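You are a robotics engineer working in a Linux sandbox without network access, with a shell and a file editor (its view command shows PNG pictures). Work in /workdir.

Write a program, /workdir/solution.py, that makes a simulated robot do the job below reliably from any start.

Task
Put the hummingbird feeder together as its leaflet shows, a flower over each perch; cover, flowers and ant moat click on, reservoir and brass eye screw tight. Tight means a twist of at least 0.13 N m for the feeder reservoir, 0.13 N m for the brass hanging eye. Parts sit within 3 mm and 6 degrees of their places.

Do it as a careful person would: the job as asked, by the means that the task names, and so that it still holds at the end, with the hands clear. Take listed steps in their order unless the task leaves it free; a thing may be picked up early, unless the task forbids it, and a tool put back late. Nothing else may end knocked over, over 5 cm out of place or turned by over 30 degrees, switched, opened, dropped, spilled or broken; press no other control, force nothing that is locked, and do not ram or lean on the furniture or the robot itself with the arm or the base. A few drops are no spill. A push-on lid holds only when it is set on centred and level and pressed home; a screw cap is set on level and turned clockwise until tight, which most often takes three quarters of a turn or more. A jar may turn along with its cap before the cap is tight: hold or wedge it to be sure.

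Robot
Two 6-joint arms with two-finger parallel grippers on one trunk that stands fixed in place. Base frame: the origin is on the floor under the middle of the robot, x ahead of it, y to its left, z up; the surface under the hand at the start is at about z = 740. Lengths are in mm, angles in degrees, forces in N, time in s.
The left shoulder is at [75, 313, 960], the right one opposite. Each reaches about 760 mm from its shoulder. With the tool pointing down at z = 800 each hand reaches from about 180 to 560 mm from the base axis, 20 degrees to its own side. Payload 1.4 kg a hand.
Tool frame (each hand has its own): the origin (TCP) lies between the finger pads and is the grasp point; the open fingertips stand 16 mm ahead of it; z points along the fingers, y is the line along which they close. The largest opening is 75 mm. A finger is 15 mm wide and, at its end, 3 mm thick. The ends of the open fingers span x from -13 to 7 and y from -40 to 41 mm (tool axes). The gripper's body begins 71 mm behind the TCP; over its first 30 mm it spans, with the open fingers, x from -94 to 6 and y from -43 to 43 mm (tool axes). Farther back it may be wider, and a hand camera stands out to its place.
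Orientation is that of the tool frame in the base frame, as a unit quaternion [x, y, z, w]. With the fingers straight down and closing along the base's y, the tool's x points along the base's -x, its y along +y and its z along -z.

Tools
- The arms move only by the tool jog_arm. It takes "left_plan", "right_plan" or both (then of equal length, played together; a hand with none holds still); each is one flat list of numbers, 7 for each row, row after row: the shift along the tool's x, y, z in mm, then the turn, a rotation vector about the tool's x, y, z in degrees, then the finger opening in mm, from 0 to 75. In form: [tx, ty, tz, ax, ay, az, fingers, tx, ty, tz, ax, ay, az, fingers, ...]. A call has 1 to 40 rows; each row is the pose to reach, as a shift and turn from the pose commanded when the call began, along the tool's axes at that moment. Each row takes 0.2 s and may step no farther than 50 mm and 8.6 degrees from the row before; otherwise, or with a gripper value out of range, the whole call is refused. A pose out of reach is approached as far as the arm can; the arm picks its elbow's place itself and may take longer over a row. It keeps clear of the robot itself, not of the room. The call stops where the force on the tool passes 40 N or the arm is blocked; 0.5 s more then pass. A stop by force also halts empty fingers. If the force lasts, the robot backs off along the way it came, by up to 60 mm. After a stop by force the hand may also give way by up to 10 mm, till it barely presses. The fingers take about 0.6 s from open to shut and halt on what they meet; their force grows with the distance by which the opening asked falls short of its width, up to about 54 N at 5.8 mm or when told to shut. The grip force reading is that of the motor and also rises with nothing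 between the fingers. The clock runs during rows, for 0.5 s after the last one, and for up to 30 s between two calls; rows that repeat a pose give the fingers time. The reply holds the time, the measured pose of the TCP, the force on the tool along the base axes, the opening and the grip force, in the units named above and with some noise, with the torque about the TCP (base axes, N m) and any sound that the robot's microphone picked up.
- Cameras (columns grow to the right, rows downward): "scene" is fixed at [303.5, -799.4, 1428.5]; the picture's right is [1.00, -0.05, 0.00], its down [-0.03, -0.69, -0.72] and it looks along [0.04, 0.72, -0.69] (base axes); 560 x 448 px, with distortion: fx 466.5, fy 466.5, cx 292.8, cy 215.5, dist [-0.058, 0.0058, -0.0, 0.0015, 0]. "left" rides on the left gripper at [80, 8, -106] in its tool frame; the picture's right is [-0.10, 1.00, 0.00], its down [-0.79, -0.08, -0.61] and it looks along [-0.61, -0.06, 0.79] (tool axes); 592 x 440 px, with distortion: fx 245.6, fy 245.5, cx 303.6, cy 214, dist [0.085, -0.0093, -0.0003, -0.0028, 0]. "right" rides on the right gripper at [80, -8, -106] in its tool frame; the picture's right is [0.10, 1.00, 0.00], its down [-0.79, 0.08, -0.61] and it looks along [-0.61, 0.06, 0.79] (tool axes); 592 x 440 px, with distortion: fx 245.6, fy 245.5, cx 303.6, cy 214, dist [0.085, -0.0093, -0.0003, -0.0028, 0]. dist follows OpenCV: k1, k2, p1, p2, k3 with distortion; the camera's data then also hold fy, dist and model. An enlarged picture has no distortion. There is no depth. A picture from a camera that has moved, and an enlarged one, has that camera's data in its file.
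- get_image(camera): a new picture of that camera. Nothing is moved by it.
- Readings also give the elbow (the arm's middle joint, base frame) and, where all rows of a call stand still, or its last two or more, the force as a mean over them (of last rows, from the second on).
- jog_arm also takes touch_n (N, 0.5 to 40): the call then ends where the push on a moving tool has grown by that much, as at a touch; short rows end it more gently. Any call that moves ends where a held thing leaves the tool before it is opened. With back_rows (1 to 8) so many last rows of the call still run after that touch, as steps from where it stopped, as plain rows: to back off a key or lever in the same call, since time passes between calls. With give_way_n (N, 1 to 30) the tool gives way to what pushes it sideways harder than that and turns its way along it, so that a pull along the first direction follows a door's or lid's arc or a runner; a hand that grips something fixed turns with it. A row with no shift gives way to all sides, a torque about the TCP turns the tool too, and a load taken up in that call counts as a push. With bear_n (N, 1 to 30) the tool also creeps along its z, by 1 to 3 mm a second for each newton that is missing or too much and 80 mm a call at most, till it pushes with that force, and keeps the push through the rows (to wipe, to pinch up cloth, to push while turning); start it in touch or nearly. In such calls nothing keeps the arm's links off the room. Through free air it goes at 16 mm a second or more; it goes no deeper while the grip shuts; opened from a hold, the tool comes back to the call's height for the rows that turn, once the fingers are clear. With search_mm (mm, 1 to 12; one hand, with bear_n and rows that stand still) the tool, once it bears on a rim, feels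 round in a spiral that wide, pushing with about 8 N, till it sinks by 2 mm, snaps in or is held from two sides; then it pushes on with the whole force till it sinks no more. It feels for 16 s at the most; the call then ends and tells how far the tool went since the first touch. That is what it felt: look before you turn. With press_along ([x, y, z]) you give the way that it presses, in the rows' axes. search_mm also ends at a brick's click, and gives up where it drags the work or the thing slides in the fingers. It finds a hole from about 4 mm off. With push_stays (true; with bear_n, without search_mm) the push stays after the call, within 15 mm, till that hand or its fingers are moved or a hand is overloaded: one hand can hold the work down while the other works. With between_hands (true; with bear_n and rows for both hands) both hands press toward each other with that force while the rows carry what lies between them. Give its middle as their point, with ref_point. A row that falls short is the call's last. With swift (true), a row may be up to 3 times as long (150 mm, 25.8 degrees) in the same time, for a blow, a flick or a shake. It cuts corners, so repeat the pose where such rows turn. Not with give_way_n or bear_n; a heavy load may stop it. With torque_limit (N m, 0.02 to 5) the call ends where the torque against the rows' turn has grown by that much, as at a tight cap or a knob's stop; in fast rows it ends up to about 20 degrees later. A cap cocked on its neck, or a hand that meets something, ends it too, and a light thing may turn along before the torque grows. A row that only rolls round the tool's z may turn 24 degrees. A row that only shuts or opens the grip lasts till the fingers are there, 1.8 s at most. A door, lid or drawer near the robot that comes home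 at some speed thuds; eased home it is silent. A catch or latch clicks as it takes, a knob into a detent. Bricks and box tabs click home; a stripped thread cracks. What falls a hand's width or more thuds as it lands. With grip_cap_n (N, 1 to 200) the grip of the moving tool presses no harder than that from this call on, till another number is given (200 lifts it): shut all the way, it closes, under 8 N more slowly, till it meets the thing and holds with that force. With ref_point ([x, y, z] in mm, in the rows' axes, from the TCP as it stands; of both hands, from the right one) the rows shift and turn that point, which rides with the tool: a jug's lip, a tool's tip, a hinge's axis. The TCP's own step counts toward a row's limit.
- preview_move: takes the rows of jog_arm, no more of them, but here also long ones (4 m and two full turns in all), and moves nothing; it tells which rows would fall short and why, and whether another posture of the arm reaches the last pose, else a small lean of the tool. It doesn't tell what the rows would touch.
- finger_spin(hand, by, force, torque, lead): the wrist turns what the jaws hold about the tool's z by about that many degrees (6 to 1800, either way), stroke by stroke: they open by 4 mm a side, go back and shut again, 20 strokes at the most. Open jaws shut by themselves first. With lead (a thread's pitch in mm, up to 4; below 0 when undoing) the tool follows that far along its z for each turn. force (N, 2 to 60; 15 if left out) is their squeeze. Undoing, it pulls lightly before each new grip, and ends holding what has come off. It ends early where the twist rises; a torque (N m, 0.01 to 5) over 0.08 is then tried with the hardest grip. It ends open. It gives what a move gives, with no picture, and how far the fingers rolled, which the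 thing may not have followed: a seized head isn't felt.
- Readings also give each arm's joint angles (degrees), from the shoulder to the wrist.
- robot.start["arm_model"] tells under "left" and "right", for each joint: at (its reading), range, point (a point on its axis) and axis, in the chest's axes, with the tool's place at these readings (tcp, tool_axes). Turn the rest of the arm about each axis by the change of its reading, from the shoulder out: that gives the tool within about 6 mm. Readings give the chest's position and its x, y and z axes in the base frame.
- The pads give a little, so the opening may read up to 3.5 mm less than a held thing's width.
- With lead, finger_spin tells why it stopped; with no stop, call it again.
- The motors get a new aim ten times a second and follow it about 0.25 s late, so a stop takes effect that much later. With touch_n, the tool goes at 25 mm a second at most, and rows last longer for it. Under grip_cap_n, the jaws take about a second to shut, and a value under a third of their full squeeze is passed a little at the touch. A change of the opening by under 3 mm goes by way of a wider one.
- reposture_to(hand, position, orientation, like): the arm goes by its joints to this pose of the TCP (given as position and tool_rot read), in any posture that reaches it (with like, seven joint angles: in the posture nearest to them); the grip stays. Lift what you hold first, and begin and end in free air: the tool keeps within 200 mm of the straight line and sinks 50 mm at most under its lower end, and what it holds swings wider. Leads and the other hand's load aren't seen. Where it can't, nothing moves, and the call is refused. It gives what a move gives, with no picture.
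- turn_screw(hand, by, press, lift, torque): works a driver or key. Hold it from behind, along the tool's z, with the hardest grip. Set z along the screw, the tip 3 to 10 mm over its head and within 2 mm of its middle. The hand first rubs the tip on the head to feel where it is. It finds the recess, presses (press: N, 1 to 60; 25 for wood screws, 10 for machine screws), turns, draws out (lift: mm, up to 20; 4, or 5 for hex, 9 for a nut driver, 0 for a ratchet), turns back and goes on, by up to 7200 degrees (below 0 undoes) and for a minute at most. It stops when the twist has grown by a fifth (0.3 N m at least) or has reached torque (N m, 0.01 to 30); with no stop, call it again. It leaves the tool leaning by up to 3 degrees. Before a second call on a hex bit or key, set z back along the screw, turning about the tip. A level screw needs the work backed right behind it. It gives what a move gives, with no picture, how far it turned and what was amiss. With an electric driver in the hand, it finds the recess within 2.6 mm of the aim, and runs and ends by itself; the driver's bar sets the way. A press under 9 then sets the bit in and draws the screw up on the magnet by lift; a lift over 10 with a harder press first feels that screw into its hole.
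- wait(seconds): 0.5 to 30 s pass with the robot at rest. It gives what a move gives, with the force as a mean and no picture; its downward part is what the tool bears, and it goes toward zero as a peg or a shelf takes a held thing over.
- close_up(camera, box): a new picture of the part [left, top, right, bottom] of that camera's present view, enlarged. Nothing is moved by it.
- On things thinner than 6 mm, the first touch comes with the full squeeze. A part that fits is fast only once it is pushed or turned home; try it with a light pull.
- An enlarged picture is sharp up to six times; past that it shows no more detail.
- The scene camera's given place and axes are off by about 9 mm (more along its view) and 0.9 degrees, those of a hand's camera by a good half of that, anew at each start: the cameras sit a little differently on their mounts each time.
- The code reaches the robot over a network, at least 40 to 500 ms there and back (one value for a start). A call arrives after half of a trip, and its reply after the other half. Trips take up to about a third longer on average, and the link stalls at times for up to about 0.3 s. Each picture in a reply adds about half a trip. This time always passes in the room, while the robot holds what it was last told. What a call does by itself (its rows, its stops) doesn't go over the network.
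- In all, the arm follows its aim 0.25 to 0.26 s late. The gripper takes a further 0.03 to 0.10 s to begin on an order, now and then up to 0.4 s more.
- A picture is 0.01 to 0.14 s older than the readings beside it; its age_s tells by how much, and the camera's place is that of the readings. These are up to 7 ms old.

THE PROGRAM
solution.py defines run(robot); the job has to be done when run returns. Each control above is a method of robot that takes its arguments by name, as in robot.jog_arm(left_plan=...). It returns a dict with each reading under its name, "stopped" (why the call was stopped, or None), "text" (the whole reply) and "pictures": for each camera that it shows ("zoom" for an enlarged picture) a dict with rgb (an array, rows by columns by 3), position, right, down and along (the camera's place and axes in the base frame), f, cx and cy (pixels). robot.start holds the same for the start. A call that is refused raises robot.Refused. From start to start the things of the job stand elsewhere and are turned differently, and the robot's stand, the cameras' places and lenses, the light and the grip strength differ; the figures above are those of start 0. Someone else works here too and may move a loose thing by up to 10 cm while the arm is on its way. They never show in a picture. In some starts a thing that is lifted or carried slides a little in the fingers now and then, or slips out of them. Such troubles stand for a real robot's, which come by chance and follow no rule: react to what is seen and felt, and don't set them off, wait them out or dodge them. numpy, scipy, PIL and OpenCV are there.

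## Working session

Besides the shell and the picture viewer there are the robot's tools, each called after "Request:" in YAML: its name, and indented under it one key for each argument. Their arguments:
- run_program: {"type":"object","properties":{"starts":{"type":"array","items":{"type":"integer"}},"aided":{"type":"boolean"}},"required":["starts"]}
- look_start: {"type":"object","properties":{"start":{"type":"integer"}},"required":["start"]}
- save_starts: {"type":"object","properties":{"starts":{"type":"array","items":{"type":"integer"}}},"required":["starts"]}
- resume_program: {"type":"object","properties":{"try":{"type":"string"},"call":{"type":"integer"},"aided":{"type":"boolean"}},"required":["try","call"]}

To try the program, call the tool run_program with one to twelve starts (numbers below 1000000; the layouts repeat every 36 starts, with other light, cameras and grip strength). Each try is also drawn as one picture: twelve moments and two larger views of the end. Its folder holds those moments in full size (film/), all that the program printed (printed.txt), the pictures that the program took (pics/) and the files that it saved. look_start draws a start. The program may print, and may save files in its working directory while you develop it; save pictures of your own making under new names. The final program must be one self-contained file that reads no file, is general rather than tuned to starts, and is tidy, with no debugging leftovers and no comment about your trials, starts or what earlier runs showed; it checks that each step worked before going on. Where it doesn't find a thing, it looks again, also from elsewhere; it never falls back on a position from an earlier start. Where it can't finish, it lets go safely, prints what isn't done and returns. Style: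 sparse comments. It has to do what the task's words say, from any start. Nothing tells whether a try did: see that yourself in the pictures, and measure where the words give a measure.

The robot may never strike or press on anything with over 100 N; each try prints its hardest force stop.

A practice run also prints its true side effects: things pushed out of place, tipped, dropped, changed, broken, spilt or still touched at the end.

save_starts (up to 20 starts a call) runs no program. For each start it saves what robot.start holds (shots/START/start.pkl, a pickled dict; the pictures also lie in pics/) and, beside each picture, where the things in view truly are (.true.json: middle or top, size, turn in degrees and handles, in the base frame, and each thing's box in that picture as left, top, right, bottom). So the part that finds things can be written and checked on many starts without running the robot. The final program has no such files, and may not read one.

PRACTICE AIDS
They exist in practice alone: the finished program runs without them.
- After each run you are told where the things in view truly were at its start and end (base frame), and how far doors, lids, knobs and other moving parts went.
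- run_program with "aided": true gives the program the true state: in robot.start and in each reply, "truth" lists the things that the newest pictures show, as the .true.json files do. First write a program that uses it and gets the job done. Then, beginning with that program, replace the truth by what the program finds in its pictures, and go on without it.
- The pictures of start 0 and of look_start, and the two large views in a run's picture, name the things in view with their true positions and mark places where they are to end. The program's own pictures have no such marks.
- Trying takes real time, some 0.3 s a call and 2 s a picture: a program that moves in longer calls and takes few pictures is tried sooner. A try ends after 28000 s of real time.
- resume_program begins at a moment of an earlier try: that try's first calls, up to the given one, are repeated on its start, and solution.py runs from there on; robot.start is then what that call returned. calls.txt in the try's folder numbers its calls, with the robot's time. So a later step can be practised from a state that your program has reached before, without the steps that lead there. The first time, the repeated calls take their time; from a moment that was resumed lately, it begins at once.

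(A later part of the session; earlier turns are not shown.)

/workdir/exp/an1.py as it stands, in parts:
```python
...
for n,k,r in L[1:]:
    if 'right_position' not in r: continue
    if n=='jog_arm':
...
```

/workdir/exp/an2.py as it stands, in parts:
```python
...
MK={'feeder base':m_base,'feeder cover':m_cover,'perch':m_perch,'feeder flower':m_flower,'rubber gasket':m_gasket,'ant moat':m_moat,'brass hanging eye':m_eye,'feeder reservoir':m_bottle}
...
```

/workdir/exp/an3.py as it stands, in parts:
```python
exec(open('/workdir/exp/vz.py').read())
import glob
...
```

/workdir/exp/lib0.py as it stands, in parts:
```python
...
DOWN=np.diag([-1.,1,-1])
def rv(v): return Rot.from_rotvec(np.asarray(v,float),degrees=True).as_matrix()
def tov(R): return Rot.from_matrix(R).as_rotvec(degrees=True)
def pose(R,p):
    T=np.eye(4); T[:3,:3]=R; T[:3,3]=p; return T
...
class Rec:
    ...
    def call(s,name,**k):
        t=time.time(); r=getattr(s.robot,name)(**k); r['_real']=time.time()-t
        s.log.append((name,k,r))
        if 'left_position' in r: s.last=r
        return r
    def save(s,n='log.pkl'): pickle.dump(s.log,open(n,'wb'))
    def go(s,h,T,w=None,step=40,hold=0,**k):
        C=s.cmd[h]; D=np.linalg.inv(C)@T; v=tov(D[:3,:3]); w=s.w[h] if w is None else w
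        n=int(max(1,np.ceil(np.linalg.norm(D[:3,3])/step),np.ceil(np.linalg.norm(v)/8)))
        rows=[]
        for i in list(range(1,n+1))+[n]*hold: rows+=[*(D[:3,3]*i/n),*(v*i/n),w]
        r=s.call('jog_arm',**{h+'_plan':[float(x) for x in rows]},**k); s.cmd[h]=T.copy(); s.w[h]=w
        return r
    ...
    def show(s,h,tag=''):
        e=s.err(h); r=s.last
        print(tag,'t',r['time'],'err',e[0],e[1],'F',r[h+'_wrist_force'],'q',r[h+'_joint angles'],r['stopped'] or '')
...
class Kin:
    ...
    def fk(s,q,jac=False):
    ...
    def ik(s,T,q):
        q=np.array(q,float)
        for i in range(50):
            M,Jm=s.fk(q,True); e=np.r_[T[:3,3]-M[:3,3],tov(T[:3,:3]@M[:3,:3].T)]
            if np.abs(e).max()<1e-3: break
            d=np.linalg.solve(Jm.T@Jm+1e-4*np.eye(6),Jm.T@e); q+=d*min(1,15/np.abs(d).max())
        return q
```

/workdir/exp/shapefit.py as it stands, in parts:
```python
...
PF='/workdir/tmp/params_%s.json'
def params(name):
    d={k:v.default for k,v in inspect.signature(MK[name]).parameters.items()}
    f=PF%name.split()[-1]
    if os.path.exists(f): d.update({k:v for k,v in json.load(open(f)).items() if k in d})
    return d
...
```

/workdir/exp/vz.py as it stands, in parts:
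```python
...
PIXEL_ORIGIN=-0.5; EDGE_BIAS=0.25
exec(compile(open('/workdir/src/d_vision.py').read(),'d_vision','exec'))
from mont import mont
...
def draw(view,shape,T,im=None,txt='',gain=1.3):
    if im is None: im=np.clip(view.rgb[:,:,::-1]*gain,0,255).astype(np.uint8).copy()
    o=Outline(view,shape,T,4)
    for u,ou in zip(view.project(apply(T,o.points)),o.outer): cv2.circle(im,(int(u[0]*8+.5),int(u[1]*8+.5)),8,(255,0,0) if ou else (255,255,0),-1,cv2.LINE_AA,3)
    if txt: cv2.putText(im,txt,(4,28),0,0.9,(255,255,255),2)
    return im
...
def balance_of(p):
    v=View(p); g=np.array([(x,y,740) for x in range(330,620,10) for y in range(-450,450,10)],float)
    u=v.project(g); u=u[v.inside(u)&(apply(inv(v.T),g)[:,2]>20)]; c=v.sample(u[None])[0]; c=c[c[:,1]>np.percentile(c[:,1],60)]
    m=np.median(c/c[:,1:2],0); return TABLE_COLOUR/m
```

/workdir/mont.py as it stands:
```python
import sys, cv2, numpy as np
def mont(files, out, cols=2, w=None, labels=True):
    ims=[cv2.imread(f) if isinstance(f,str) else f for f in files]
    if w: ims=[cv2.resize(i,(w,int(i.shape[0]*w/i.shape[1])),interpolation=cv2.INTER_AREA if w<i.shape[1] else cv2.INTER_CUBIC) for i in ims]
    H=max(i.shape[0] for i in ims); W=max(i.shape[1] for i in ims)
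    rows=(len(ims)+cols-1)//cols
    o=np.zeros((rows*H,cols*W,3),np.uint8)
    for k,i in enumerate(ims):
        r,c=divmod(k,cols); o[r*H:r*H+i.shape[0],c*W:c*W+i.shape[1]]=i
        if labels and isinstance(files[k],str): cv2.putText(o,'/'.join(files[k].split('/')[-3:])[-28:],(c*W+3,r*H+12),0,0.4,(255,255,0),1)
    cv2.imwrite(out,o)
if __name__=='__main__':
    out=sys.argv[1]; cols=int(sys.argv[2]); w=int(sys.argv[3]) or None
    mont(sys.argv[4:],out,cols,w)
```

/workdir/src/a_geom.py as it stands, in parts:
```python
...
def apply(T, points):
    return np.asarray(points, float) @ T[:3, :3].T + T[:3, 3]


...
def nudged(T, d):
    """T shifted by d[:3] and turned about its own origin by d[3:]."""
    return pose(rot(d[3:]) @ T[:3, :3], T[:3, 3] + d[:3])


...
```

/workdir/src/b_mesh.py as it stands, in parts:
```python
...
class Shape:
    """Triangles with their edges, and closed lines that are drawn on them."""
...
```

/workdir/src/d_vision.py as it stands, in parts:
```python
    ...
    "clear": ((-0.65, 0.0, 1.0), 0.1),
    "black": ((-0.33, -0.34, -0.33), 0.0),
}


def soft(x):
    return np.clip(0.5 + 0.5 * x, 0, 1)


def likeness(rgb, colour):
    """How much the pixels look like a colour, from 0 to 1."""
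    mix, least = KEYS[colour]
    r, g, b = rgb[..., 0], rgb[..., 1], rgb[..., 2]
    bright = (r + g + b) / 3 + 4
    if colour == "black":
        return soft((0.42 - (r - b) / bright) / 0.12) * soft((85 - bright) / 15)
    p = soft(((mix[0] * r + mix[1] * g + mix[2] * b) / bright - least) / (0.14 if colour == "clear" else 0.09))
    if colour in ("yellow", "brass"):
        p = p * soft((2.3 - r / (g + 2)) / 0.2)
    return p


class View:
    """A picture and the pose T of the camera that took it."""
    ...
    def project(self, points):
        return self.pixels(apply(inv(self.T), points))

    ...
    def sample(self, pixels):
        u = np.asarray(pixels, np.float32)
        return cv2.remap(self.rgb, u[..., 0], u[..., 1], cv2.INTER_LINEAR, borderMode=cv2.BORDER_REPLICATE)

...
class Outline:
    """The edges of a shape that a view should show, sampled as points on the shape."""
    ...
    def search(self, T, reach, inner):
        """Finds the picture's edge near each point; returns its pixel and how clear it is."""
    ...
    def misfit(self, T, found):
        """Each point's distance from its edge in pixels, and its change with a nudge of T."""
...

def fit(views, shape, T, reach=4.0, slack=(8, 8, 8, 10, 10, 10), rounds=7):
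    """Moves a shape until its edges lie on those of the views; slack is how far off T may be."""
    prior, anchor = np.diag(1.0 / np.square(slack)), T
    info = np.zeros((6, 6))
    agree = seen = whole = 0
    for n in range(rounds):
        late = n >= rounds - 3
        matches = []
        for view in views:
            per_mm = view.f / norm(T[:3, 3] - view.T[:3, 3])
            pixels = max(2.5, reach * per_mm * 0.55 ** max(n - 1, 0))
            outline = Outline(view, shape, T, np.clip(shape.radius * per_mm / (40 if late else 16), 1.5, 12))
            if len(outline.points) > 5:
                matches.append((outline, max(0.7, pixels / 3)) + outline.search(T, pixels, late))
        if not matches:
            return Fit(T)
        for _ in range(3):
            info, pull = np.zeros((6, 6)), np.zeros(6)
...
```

View /workdir/tmp/b.png

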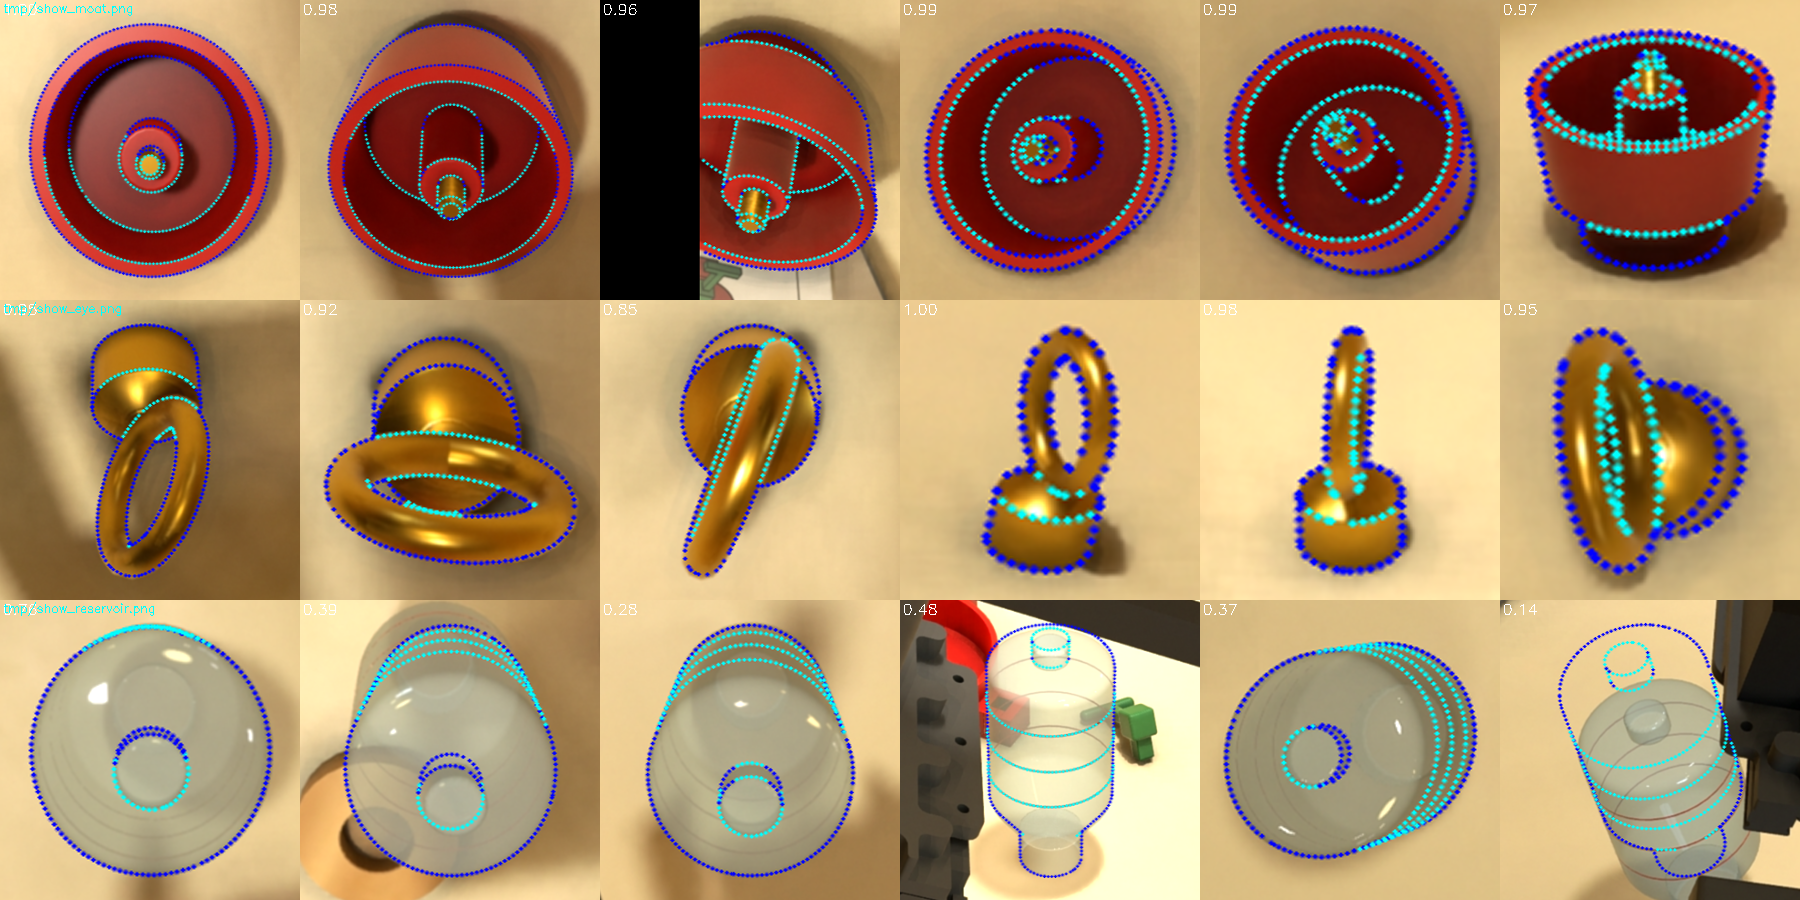

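View /workdir/tmp/a.png

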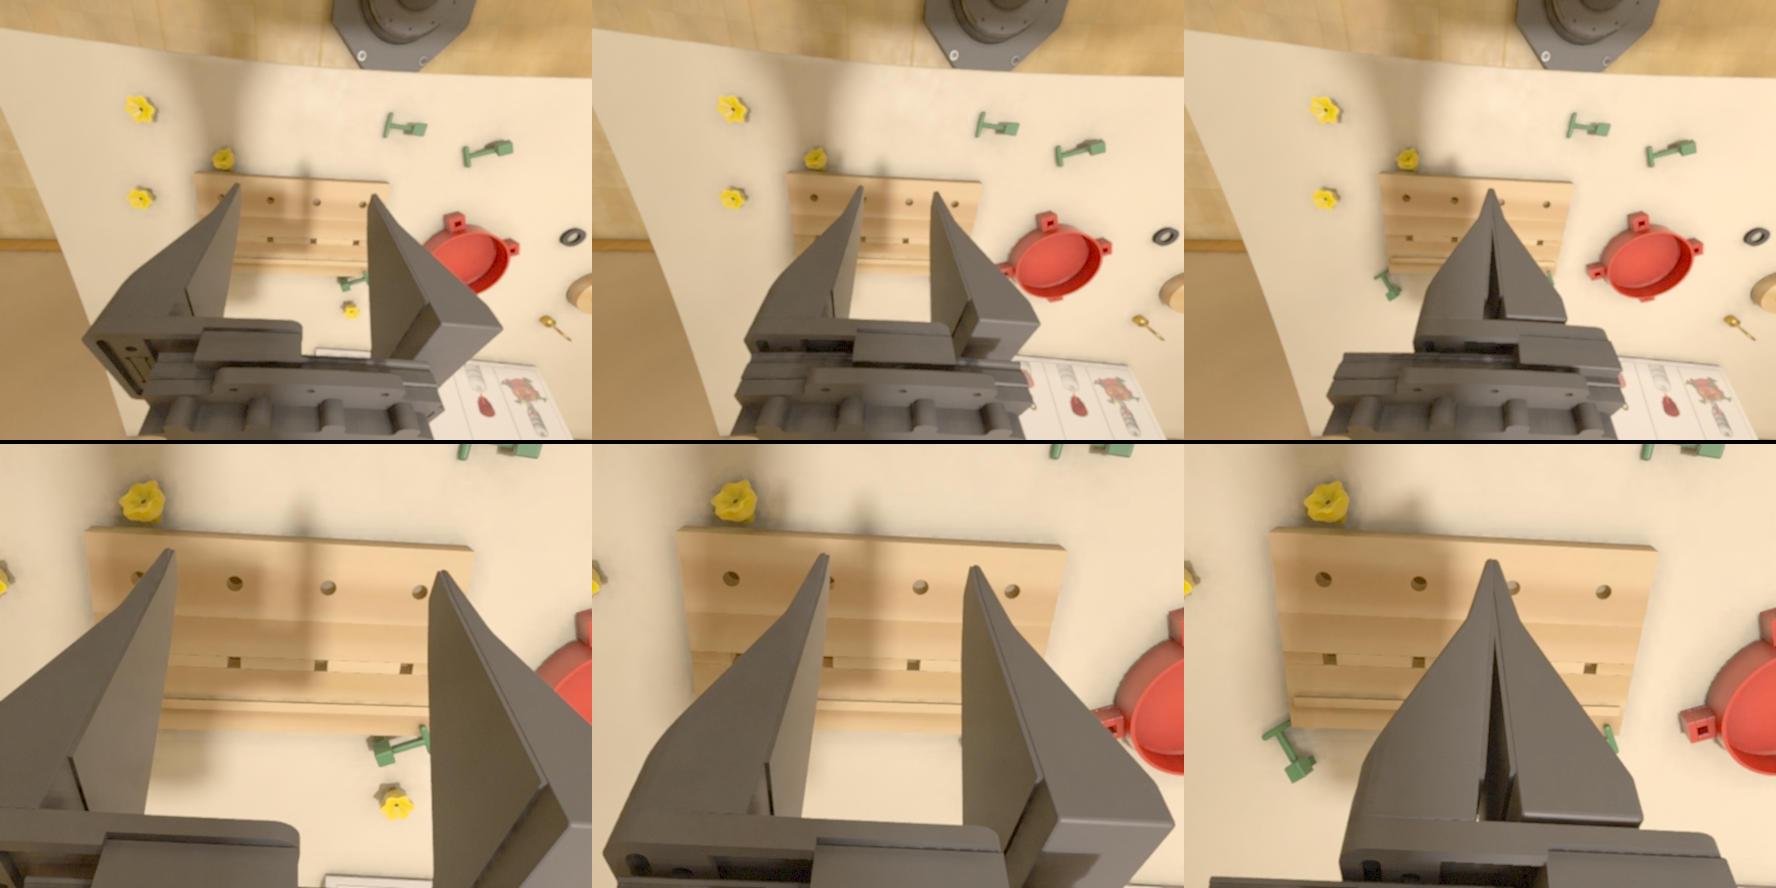

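```bash
cd /workdir; cat > solution.py <<'EOF'
import sys; sys.path.insert(0,'/workdir/exp')
from lib0 import *
def proj(p,P):
    R=np.array([p['right'],p['down'],p['along']]); c=(np.asarray(P,float)-p['position'])@R.T
    x=c[:2]/c[2]; r2=x@x; k=p['dist']; x=x*(1+k[0]*r2+k[1]*r2*r2)
    return np.array([p['f']*x[0]+p['cx'],p['f']*x[1]+p['cy']]),c[2]
def run(robot):
    s=Rec(robot); h='right'; pic=robot.start['pictures']['scene']
    P=np.array([420,-330,900.]); d=pic['position']-(P+[0,30,40]); d/=np.linalg.norm(d)
    z=np.array([0,0,-1.]); z-=d*(z@d); z/=np.linalg.norm(z); y=-d; R=np.c_[np.cross(y,z),y,z]
    for roll,w in ((0,75),(0,0),(-90,75),(-90,0)):
        T=pose(R@rv([0,0,roll]),P); s.go(h,T,w=w,hold=10); s.show(h)
        u,zz=proj(pic,T[:3,:3]@[-15,0,-90]+P); s.call('close_up',camera='scene',box=[int(x) for x in(u[0]-130,u[1]-105,u[0]+130,min(448,u[1]+105))])
        u,zz=proj(pic,T[:3,:3]@[-15,0,-25]+P); s.call('close_up',camera='scene',box=[int(x) for x in(u[0]-55,u[1]-45,u[0]+55,min(448,u[1]+45))])
    s.save()
EOF
```

```text
(no output)
```

Request:
run_program:
  starts: [0]

```text
start 0: the program ran to its end; ended at 16 s after 12 calls; force stops 0; side effects: none; picture: runs/006_start0/film.png
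truly, at the start (base frame, mm): feeder base middle [455.0, 12.0, 754.0], turned -98.0 degrees; perch middle [417.0, -461.0, 747.0], turned -153.0 degrees; perch middle [553.0, -342.0, 751.0], turned -111.0 degrees; perch middle [298.0, -255.0, 747.0], turned -45.0 degrees; perch middle [314.0, -77.0, 747.0], turned 137.0 degrees; rubber gasket middle [425.0, 442.0, 743.0], turned 1.0 degrees; feeder cover middle [389.0, 254.0, 756.0], turned -96.0 degrees; feeder flower middle [561.0, 170.0, 750.0], turned -179.0 degrees; feeder flower middle [319.0, 38.0, 750.0], turned -5.0 degrees; feeder flower middle [286.0, -321.0, 750.0], turned 4.0 degrees; feeder flower middle [330.0, -395.0, 750.0], turned 65.0 degrees; feeder reservoir middle [623.0, 357.0, 802.0], turned 103.0 degrees; ant moat middle [308.0, 459.0, 761.0], turned -8.0 degrees; brass hanging eye middle [726.0, 315.0, 761.0], turned 99.0 degrees; drying board middle [455.0, -259.0, 749.0], turned -89.0 degrees; bottle stand middle [535.0, 250.0, 748.0], turned -90.0 degrees
truly, at the end (base frame, mm): feeder base middle [455.0, 12.0, 754.0], turned -98.0 degrees; perch middle [417.0, -461.0, 747.0], turned -153.0 degrees; perch middle [553.0, -342.0, 751.0], turned -111.0 degrees; perch middle [298.0, -255.0, 747.0], turned -45.0 degrees; perch middle [314.0, -77.0, 747.0], turned 137.0 degrees; rubber gasket middle [425.0, 442.0, 743.0], turned 1.0 degrees; feeder cover middle [389.0, 254.0, 756.0], turned -96.0 degrees; feeder flower middle [561.0, 170.0, 750.0], turned -179.0 degrees; feeder flower middle [319.0, 38.0, 750.0], turned -5.0 degrees; feeder flower middle [286.0, -321.0, 750.0], turned 4.0 degrees; feeder flower middle [330.0, -395.0, 750.0], turned 65.0 degrees; feeder reservoir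 middle [623.0, 357.0, 802.0], turned 103.0 degrees; ant moat middle [308.0, 459.0, 761.0], turned -8.0 degrees; brass hanging eye middle [726.0, 315.0, 761.0], turned 99.0 degrees; drying board middle [455.0, -259.0, 749.0], turned -89.0 degrees; bottle stand middle [535.0, 250.0, 748.0], turned -90.0 degrees
 t 4.0 err [-0.2  3.5  1.7] [ 1.42 -0.96  0.34] F [-2.8, -0.5, -1.3] q [9.7, 45.5, 0.0, 69.5, 83.5, 128.4, 29.1] 
 t 7.3 err [0.4 3.3 3. ] [ 1.38 -0.93  0.08] F [-3.7, -1.2, -0.4] q [9.6, 45.7, 0.0, 68.9, 84.0, 128.4, 29.3] 
 t 12.4 err [-1.9 -5.1 -5.6] [-1.58  1.7  -0.59] F [3.3, 1.0, 0.4] q [15.5, 46.5, 0.0, 79.7, 81.1, 127.9, -51.7] 
 t 15.8 err [-1.9 -4.9 -5.5] [-1.58  1.7  -0.59] F [2.5, 0.7, -0.9] q [15.6, 46.5, 0.0, 79.8, 81.1, 127.9, -51.7]
```

```bash
cd /workdir; cat > exp/an4.py <<'EOF'
exec(open('/workdir/exp/vz.py').read())
L=pickle.load(open('runs/006_start0/log.pkl','rb')); ims=[]; k=0
for n,kw,r in L[1:]:
    if n=='jog_arm': M=pose(Rotation.from_quat(r['right_tool_rot']).as_matrix(),r['right_position']); continue
    v=View(r['pictures']['zoom']); big=k%2==0; side=k<4; k+=1
    if k in(3,7): continue
    S=2 if big else 5; a,b=np.meshgrid(np.arange(600)/S,np.arange(600)/S)
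    a0,b0=((-160,-270) if big else (-90,-95)) if side else ((-150,-270) if big else (-60,-95))
    P=np.stack([a+a0,0*a,b+b0] if side else [0*a-15,a+a0,b+b0],-1)
    im=v.sample(v.project(apply(M,P.reshape(-1,3))).reshape(600,600,2)); im=(255*(im[:,:,::-1]/255).clip(0,1)**.5).astype(np.uint8).copy()
    st=50 if big else 10
    for g in range(-300,300,st):
        cv2.line(im,((g-a0)*S,0),((g-a0)*S,600),(255,0,0) if g==0 else (255,200,120),1); cv2.line(im,(0,(g-b0)*S),(600,(g-b0)*S),(255,0,0) if g==0 else (255,200,120),1)
        cv2.putText(im,str(g),((g-a0)*S+1,10),0,.35,(0,0,255),1); cv2.putText(im,str(g),(0,(g-b0)*S-2),0,.35,(0,0,255),1)
    ims.append(im)
mont(ims,'tmp/a.png',3)
EOF
python3 exp/an4.py
```

```text
(no output)
```

View /workdir/tmp/a.png

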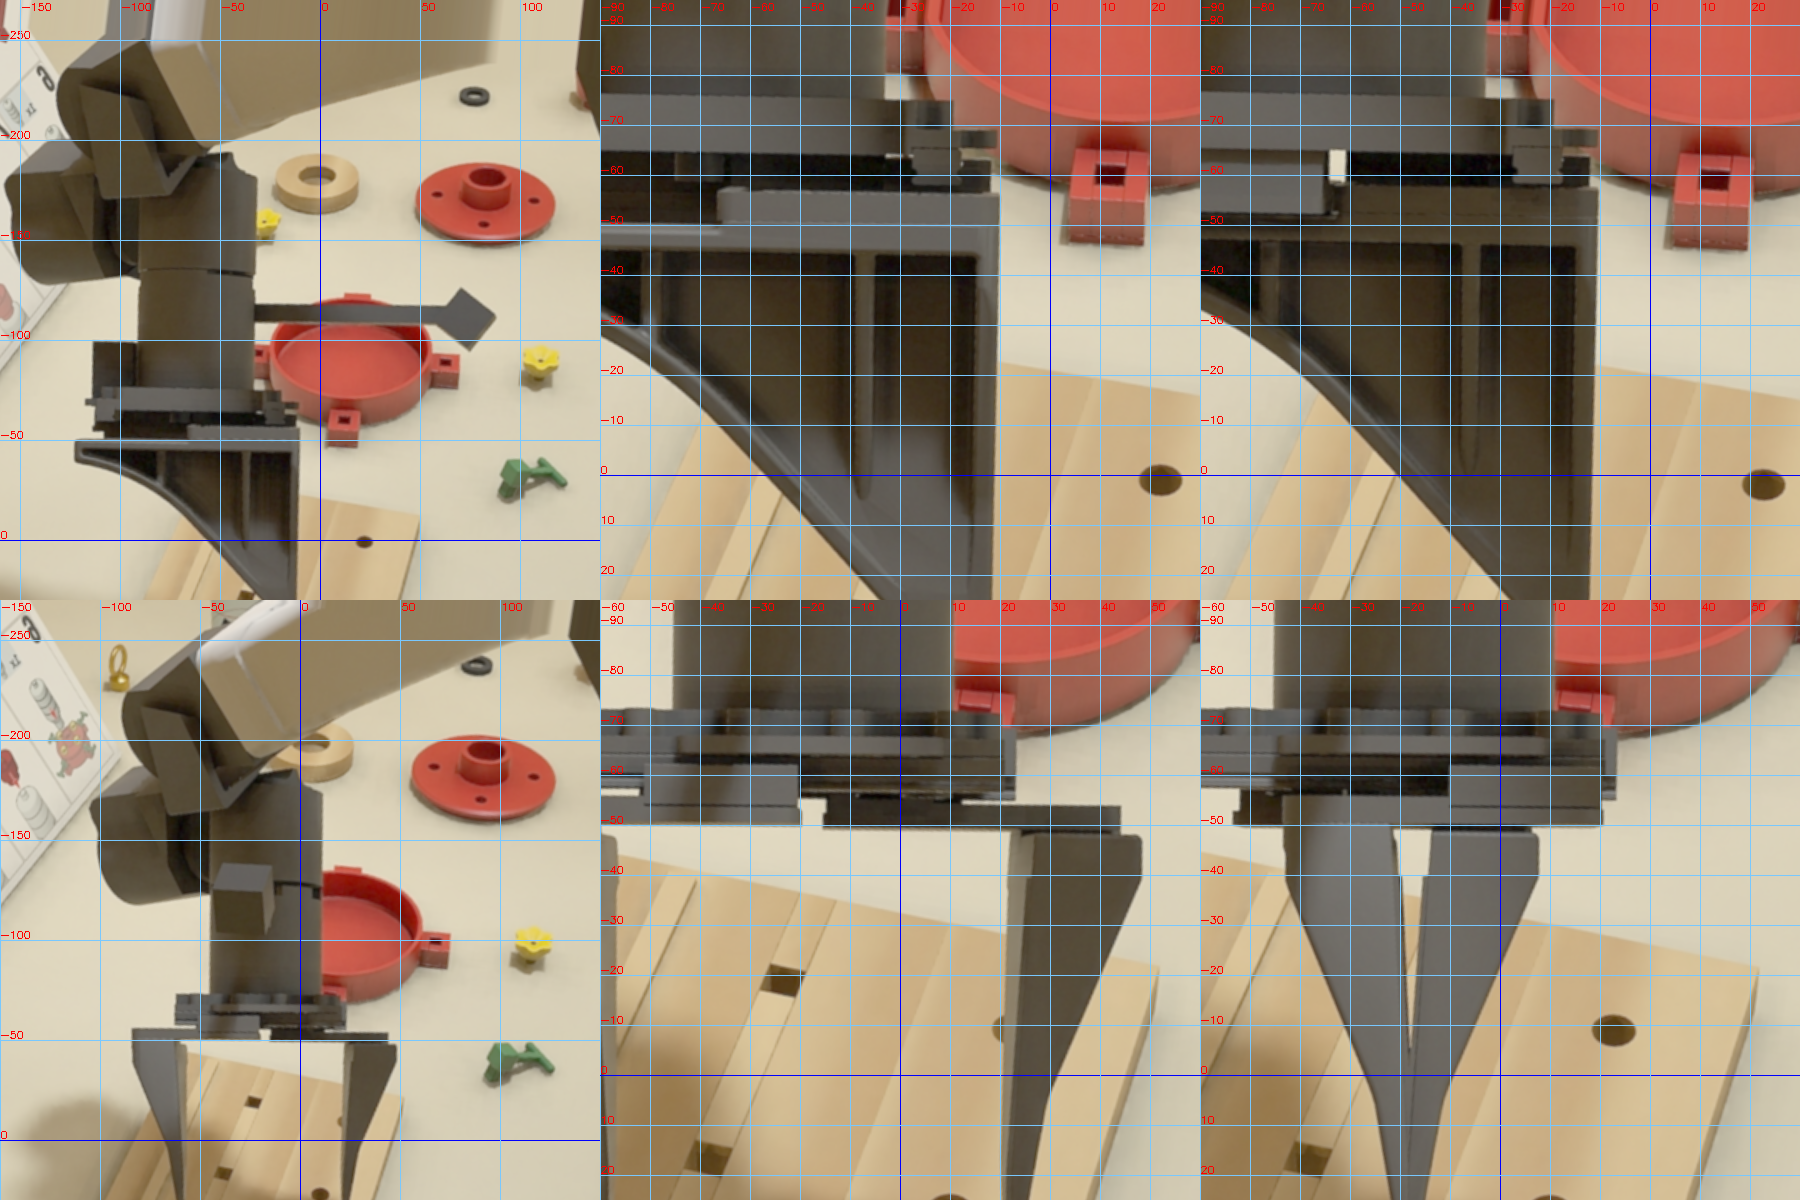

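```bash
cd /workdir; sed -i 's/P=np.stack(\[a+a0,0\*a,b+b0\] if side else \[0\*a-15,a+a0,b+b0\],-1)/P=np.stack([a+a0-17.5,0*a,b+b0+21] if side else [0*a,a+a0-18,b+b0+21],-1)/; s/if k in(3,7): continue/if k not in(4,6,8): continue/' exp/an4.py; python3 exp/an4.py
```

```text
(no output)
```

View /workdir/tmp/a.png

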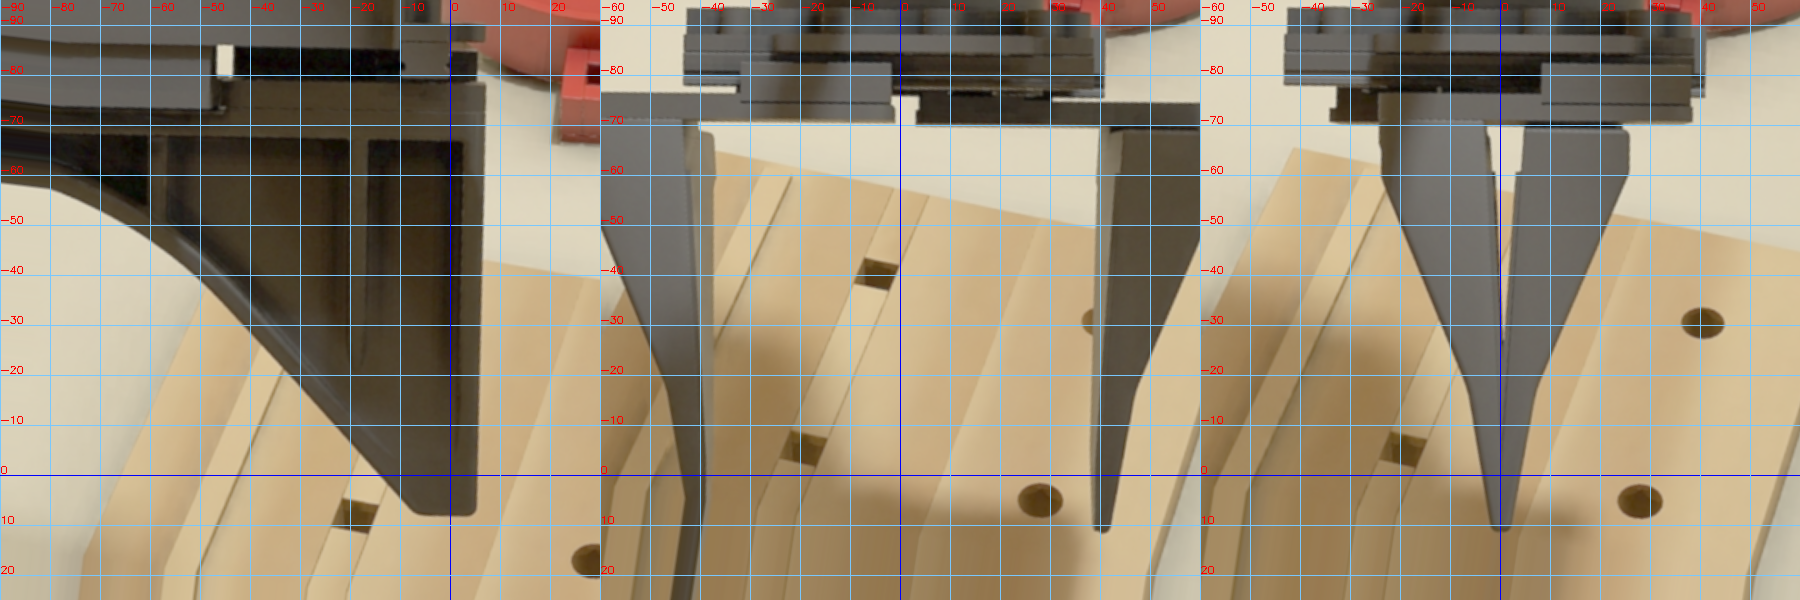

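```bash
cd /workdir; cat >> exp/models.py <<'EOF'
def m_fingers(w=75,xf=6,zt=10,xb0=-7,xb1=-31,xb2=-60,z1=-17,z2=-48,t0=2,t1=6.5,t2=20,b0=2,b1=6.5,b2=18,i0=0.01,i1=0.2,i2=2.5,j0=0,j1=.2,j2=2.5,xf1=6,xf2=6,c=1):
    rows=[(zt,xf-c,xb0+c,i0,j0,t0-.3,b0-.3),(zt-c,xf,xb0-.3,i0,j0,t0,b0),(z1,xf1,xb1,i1,j1,t1,b1),(z2,xf2,xb2,i2,j2,t2,b2)]
    V=np.array([p for z,f,b,i,j,t,u in rows for p in((f,w/2+i,z),(f,w/2+t,z),(b,w/2+u,z),(b,w/2+j,z))])
    F=[(0,1,2),(0,2,3)]
    for k in range(0,len(V)-4,4):
        for i in range(4): j=(i+1)%4; F+=[(k+i,k+4+j,k+j),(k+i,k+4+i,k+4+j)]
    F=np.array(F)
    return Shape('dark',[(V,F),(V*[1,-1,1],F[:,::-1])],creases=False)
EOF
python3 - <<'EOF'
p='src/d_vision.py'; s=open(p).read()
s=s.replace('''    "black": ((-0.33, -0.34, -0.33), 0.0),
''','''    "black": ((-0.33, -0.34, -0.33), 0.0),
    "dark": ((-0.6, -0.4, 0.0), 0.0),
''')
s=s.replace('''    p = soft(((mix''','''    if colour == "dark":
        return soft((0.46 - (r - b) / bright) / 0.1) * soft((105 - bright) / 25)
    p = soft(((mix''')
s=s.replace('''def fit(views, shape, T,''','''def fit(views, shapes, T,''').replace('''        for view in views:
            per_mm''','''        for view, shape in zip(views, shapes if isinstance(shapes, list) else [shapes] * len(views)):
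            per_mm''')
open(p,'w').write(s)
EOF
cat > exp/fingerfit.py <<'EOF'
exec(open('/workdir/exp/shapefit.py').read().split("FIX=")[0])
MK['fingers']=m_fingers
def meas(r,h): return pose(Rotation.from_quat(r[h+'_tool_rot']).as_matrix(), r[h+'_position'])
P=params('fingers'); P.pop('w'); G=[]
for fn in sorted(glob.glob('runs/005_*/log.pkl')):
    L=pickle.load(open(fn,'rb'))
    for h in HANDS:
        vs=[];ws=[]; bal=balance_of(L[0][2]['pictures'][h]); mount=inv(meas(L[0][2],h))@View(L[0][2]['pictures'][h]).T
        for n,k,r in L:
            if n=='jog_arm': last=r
            if r.get('name')=='fingers' and r['hand']==h and n=='close_up':
                v=View(list(r['pictures'].values())[0],bal); v.T=mount; vs.append(v); ws.append(max(last[h+'_width'],0))
        G.append(dict(vs=vs,ws=ws,T=np.eye(4),h=h))
slack=np.array([4,4,4,1.,1,1])
for g in G:
    shs=[m_fingers(w,**P) for w in g['ws']]
    best=max((fit(g['vs'],shs,pose(p=(x,y,0)),reach=8,slack=(8,8,8,1,1,1),rounds=9) for x in(-6,0,6) for y in(-5,5)),key=lambda f:f.score); g['T']=best.T
free=list(P); P0=dict(P); n=len(free); sig=3
for reach in [3,3,2,2,2,1.5,1.5,1,1,1,.7,.7,.5,.5,.5,.5,.5,.5]:
    H=np.eye(n)/sig**2; gg=np.array([P0[k]-P[k] for k in free])/sig**2; back=[]; sc=[]
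    s0=m_fingers(10,**P); dV=[(m_fingers(10,**{**P,k:P[k]+.01}).V-s0.V)/.01 for k in free]
    for g in G:
        T=g['T']; lever=np.eye(6); cam=g['vs'][0].T[:3,3]; lever[:3,3:]=np.radians(np.cross(np.eye(3),cam).T)
        pr=lever.T@np.diag(1/np.array([3,3,3,.4,.4,.4])**2)@lever; Hp=pr.copy(); gp=pr@gap(T,np.eye(4)); B=np.zeros((6,n))
        for v,w in zip(g['vs'],g['ws']):
            px=max(2.5,reach*v.f/120); ol=Outline(v,m_fingers(w,**P),T,4); found,clear=ol.search(T,px,False); e,S=ol.misfit(T,found); sp=max(.7,px/3)
            wt=ol.outer*clear/(1+(e/sp)**2)**2/sp**2*.2*(ol.points[:,2]>P['z2']+2)
            A=np.stack([np.sum(((d[ol.edge[:,0]]*(1-ol.along)+d[ol.edge[:,1]]*ol.along)@T[:3,:3].T)*S[:,:3],1) for d in dV],1)
            Hp+=S.T@(S*wt[:,None]); gp+=S.T@(e*wt); B+=S.T@(A*wt[:,None]); H+=A.T@(A*wt[:,None]); gg+=A.T@(e*wt); sc.append(np.mean(((abs(e)<1)&(clear>.25))[ol.outer]))
        Hi=np.linalg.inv(Hp); H-=B.T@Hi@B; gg-=B.T@Hi@gp; back.append((Hi,gp,B))
    d=np.linalg.solve(H,gg)
    for k,x in zip(free,d): P[k]+=x
    for g,(Hi,gp,B) in zip(G,back): g['T']=nudged(g['T'],Hi@(gp-B@d))
sd=np.sqrt(np.diag(np.linalg.inv(H))); print(np.mean(sc),' '.join(f'{k}={P[k]:.2f}({s:.2f})' for k,s in zip(free,sd)))
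json.dump(P,open(PF%'fingers','w'))
for g,b in zip(G,back): print(g['h'],np.array(g['ws']),gap(np.eye(4),g['T']),np.sqrt(np.diag(b[0])))
mont([draw(v,m_fingers(w,**P),g['T'],gain=1.6) for g in (G[0],G[7]) for v,w in zip(g['vs'],g['ws'])],'tmp/a.png',3)
EOF
python3 exp/fingerfit.py
```

```text
0.4814754121853439 xf=8.14(0.68) zt=14.70(0.82) xb0=-9.13(0.96) xb1=-32.52(0.94) xb2=-59.15(1.72) z1=-15.23(0.73) z2=-43.92(1.09) t0=1.48(0.06) t1=6.16(0.08) t2=18.12(0.57) b0=2.00(3.00) b1=6.50(3.00) b2=18.00(3.00) i0=0.01(0.11) i1=0.20(3.00) i2=2.50(3.00) j0=-0.29(0.11) j1=0.72(0.10) j2=2.71(0.18) xf1=8.33(0.66) xf2=8.35(0.71) c=3.56(0.46)
left [75.  40.1  0.1] [ 3.17  4.18 -1.69 -0.08 -0.05  0.21] [0.18 0.07 0.32 0.13 0.2  0.13]
right [75.1 40.   0. ] [ 0.93 -0.77  3.13 -0.14  0.12  0.67] [0.16 0.08 0.26 0.15 0.21 0.11]
left [74.8 40.   0.3] [ 2.01 -2.27  3.03  0.14  0.44  0.33] [0.13 0.07 0.26 0.12 0.18 0.11]
right [75.2 39.9  0. ] [-4.75 -2.33  6.52 -0.03  0.   -0.05] [0.16 0.07 0.28 0.14 0.21 0.12]
left [75.5 40.2  0. ] [ 2.86 -0.46  2.87  0.02  0.08  0.69] [0.16 0.06 0.19 0.1  0.22 0.1 ]
right [75.1 40.   0. ] [-0.94 -1.13 12.28 -0.12  0.11  0.01] [0.14 0.06 0.27 0.11 0.2  0.11]
left [75.  40.2  0.2] [ 3.68  0.41 -3.85 -0.32 -0.24  0.13] [0.12 0.05 0.16 0.09 0.18 0.08]
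right [75.  40.1  0.2] [ 7.28 -4.98 -3.89 -0.05  0.04  0.54] [0.1  0.05 0.19 0.1  0.16 0.09]
left [74.9 40.2  0. ] [-2.7  -0.94  3.63 -0.26 -0.05  0.09] [0.14 0.06 0.25 0.11 0.19 0.11]
right [74.9 40.1  0.1] [  0.29  -3.5  -10.44  -0.32  -0.1    0.3 ] [0.14 0.06 0.17 0.11 0.18 0.08]
left [75.1 39.9  0.2] [ 4.61  1.03 -3.56 -0.09 -0.1  -0.48] [0.13 0.07 0.27 0.12 0.19 0.12]
right [74.9 40.2  0. ] [-0.21  0.14 -1.36 -0.02 -0.22 -0.06] [0.21 0.08 0.36 0.13 0.2  0.15]
left [75.2 39.9  0. ] [-2.6   0.65 -4.96 -0.1  -0.23 -0.3 ] [0.12 0.05 0.22 0.1  0.18 0.11]
right [75.1 40.   0. ] [ 1.11 -6.89 -2.81  0.35  0.18  0.26] [0.2  0.08 0.35 0.17 0.23 0.13]
left [75.1 40.   0. ] [-8.96 -0.26 12.82  0.4   0.11 -0.07] [0.16 0.06 0.3  0.12 0.22 0.13]
right [75.  40.1  0. ] [-1.44 -0.4  -0.99 -0.22  0.07 -0.17] [0.13 0.06 0.2  0.12 0.19 0.09]
```

View /workdir/tmp/a.png

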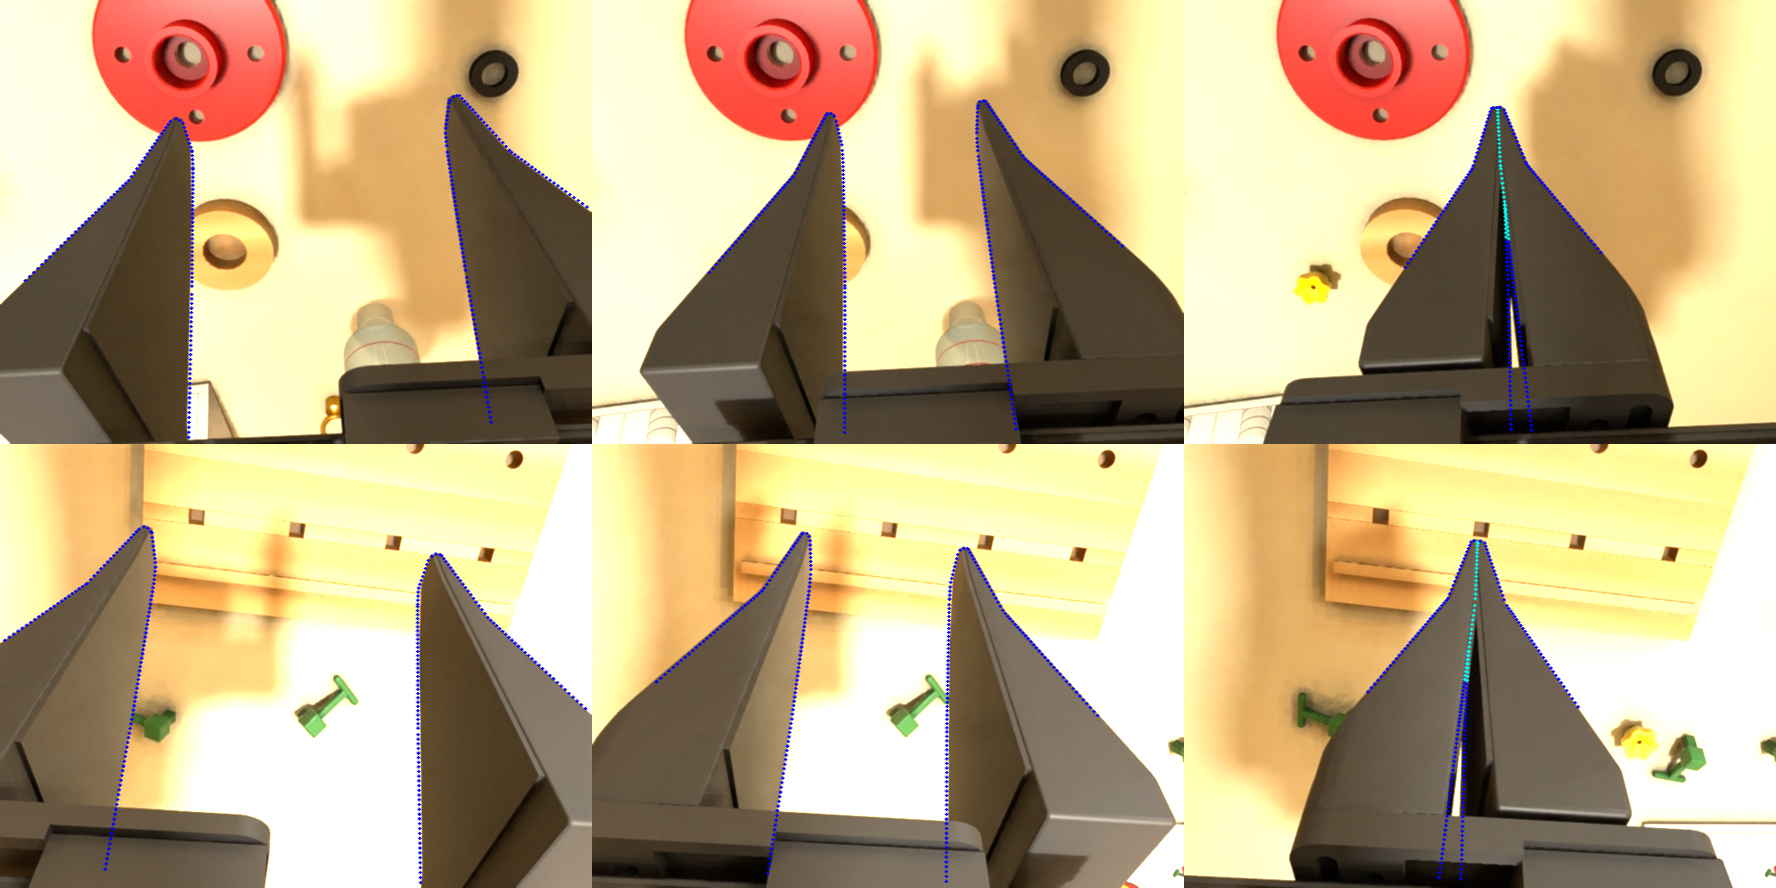

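```bash
cd /workdir; python3 - <<'EOF'
p='src/d_vision.py'; s=open(p).read()
s=s.replace('return soft((0.46 - (r - b) / bright) / 0.1) * soft((105 - bright) / 25)','return soft(np.log(85 / bright) / 0.7)')
open(p,'w').write(s)
import json
P=json.load(open('tmp/params_fingers.json'))
for k in P:
    if k[0]=='x': P[k]-=1.2
    if k[0]=='z': P[k]+=1.3
P.update(zt=16,xf=7,c=2); json.dump(P,open('tmp/params_fingers.json','w'))
s=open('exp/fingerfit.py').read().replace("free=list(P);","free=[k for k in P if k not in('zt','xf')];").replace("[3,3,3,.4,.4,.4]","[5,5,5,.4,.4,.4]").replace("(ol.points[:,2]>P['z2']+2)","(ol.points[:,2]>P['z2']+2)*(ol.points[:,0]>-40)").replace("for g,b in zip(G,back): print","for g,b in zip(G[:4],back): print"); open('exp/fingerfit.py','w').write(s)
EOF
python3 exp/fingerfit.py
cat > solution.py <<'EOF'
import sys; sys.path.insert(0,'/workdir/exp')
from lib0 import *
def run(robot):
    s=Rec(robot); rng=np.random.default_rng(int(robot.start['left_position'][0]))
    K={h:Kin(robot.start,h) for h in('left','right')}
    home={'left':[300,420,980],'right':[300,-420,980]}
    for h in home:
        s.call('reposture_to',hand=h,position=home[h],orientation=[0,1,0,0]); s.cmd[h]=pose(DOWN,home[h])
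    for h in home:
        for w in (40,0,75):
            s.go(h,s.cmd[h],w=w,hold=4); r=s.call('close_up',camera=h,box=[150,130,450,355]); r['name']='fingers'; r['hand']=h
    for h in home:
        b=np.array([t for t in robot.start['truth'] if t['name']=='feeder base'][0]['centre'])
        s.go(h,pose(DOWN,[b[0],b[1],960])); n=0
        while n<30:
            b=np.array(([t for t in s.log[-1][2].get('truth',[]) if t['name']=='feeder base']+[{'centre':b}])[0]['centre'])
            p=np.r_[b[:2]+rng.uniform(-110,110,2),rng.uniform(815,930)]
            d=p[:2]-[60,300 if h=='left' else -300]; az=np.degrees(np.arctan2(d[1],d[0]))
            R=rv([0,0,az])@rv([rng.uniform(-20,20),-rng.uniform(-22,28),0])@rv([0,0,rng.uniform(-100,100)])@DOWN
            cam=p+R@[80,0,-106]; v=R.T@(b-cam); v/=np.linalg.norm(v)
            if not(-.55<v[0]<.0 and abs(v[1])<.4) or cam[2]<890 or p[0]<240: continue
            q=K[h].ik(pose(R,p),np.array(s.last[h+'_joint angles'])[J])
            if np.linalg.norm(K[h].fk(q)[:3,3]-p)>1 or q[2]<25 or np.any(q<K[h].rng[:,0]+4) or np.any(q>K[h].rng[:,1]-4): continue
            q0=np.array(s.last[h+'_joint angles'])[J]
            if np.abs(q-q0).max()>75: continue
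            r=s.go(h,pose(R,p),hold=6); r['qc']=q; r=s.call('get_image',camera=h); r['name']='cal'; r['hand']=h; n+=1
        s.go(h,pose(s.cmd[h][:3,:3],[*s.cmd[h][:2,3],950])); s.go(h,pose(DOWN,[b[0],b[1],950]))
        if h=='left': s.go(h,pose(DOWN,home[h]))
    T=pose(rv([0,0,35])@DOWN,[b[0],b[1],850]); s.go(h,T,hold=5); q0=K[h].ik(T,np.array(s.last[h+'_joint angles'])[J])
    dead=np.array([.45,1.3,1.1,1.2,.7,.8])
    for sg in (1,-1):
        for a in (1,1.15,1.3,1.3,1.45,1.6,1.75,1.75,2.2,2.2,2.2):
            q=q0+sg*a*dead*[1,1,-1,1,1,1]; r=s.go(h,K[h].fk(q)); r['qc']=q; r['name']='step'
    for k in range(6):
        q=q0+rng.uniform(-1.5,1.5,6); rows=[]; C=np.linalg.inv(s.cmd[h]); n=(8,16)[k%2]
        for i in range(n+1):
            D=C@K[h].fk(q+dead*(-1)**i*(2.6-2.2*i/n)*(i<n)*[1,1,-1,1,1,1]); rows+=[*D[:3,3],*tov(D[:3,:3]),75]
        try: r=s.call('jog_arm',right_plan=[float(x) for x in rows],swift=True)
        except robot.Refused as e: print(e); continue
        s.cmd[h]=K[h].fk(q); r['qc']=q; r['name']='dither'
    s.save()
EOF
```

```text
0.6116100569056006 xb0=-9.47(0.51) xb1=-32.05(0.57) xb2=-57.94(2.45) z1=-14.14(0.34) z2=-37.66(1.06) t0=1.76(0.06) t1=6.37(0.08) t2=16.03(0.66) b0=2.00(3.00) b1=6.50(3.00) b2=18.00(3.00) i0=-0.02(0.08) i1=0.20(3.00) i2=2.50(3.00) j0=-0.06(0.07) j1=0.60(0.08) j2=3.51(0.42) xf1=7.29(0.19) xf2=7.42(0.41) c=3.12(0.29)
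left [75.  40.1  0.1] [ 3.58  4.07 -1.61  0.13  0.04  0.62] [0.1  0.05 0.17 0.09 0.19 0.1 ]
right [75.1 40.   0. ] [ 1.82 -0.66  2.52 -0.43  0.16  0.33] [0.12 0.05 0.21 0.1  0.2  0.11]
left [74.8 40.   0.3] [ 2.94 -2.56  2.41  0.27  0.25  0.29] [0.13 0.07 0.25 0.12 0.22 0.14]
right [75.2 39.9  0. ] [-3.92 -2.23  5.81 -0.35 -0.04 -0.35] [0.14 0.06 0.22 0.11 0.23 0.12]
```

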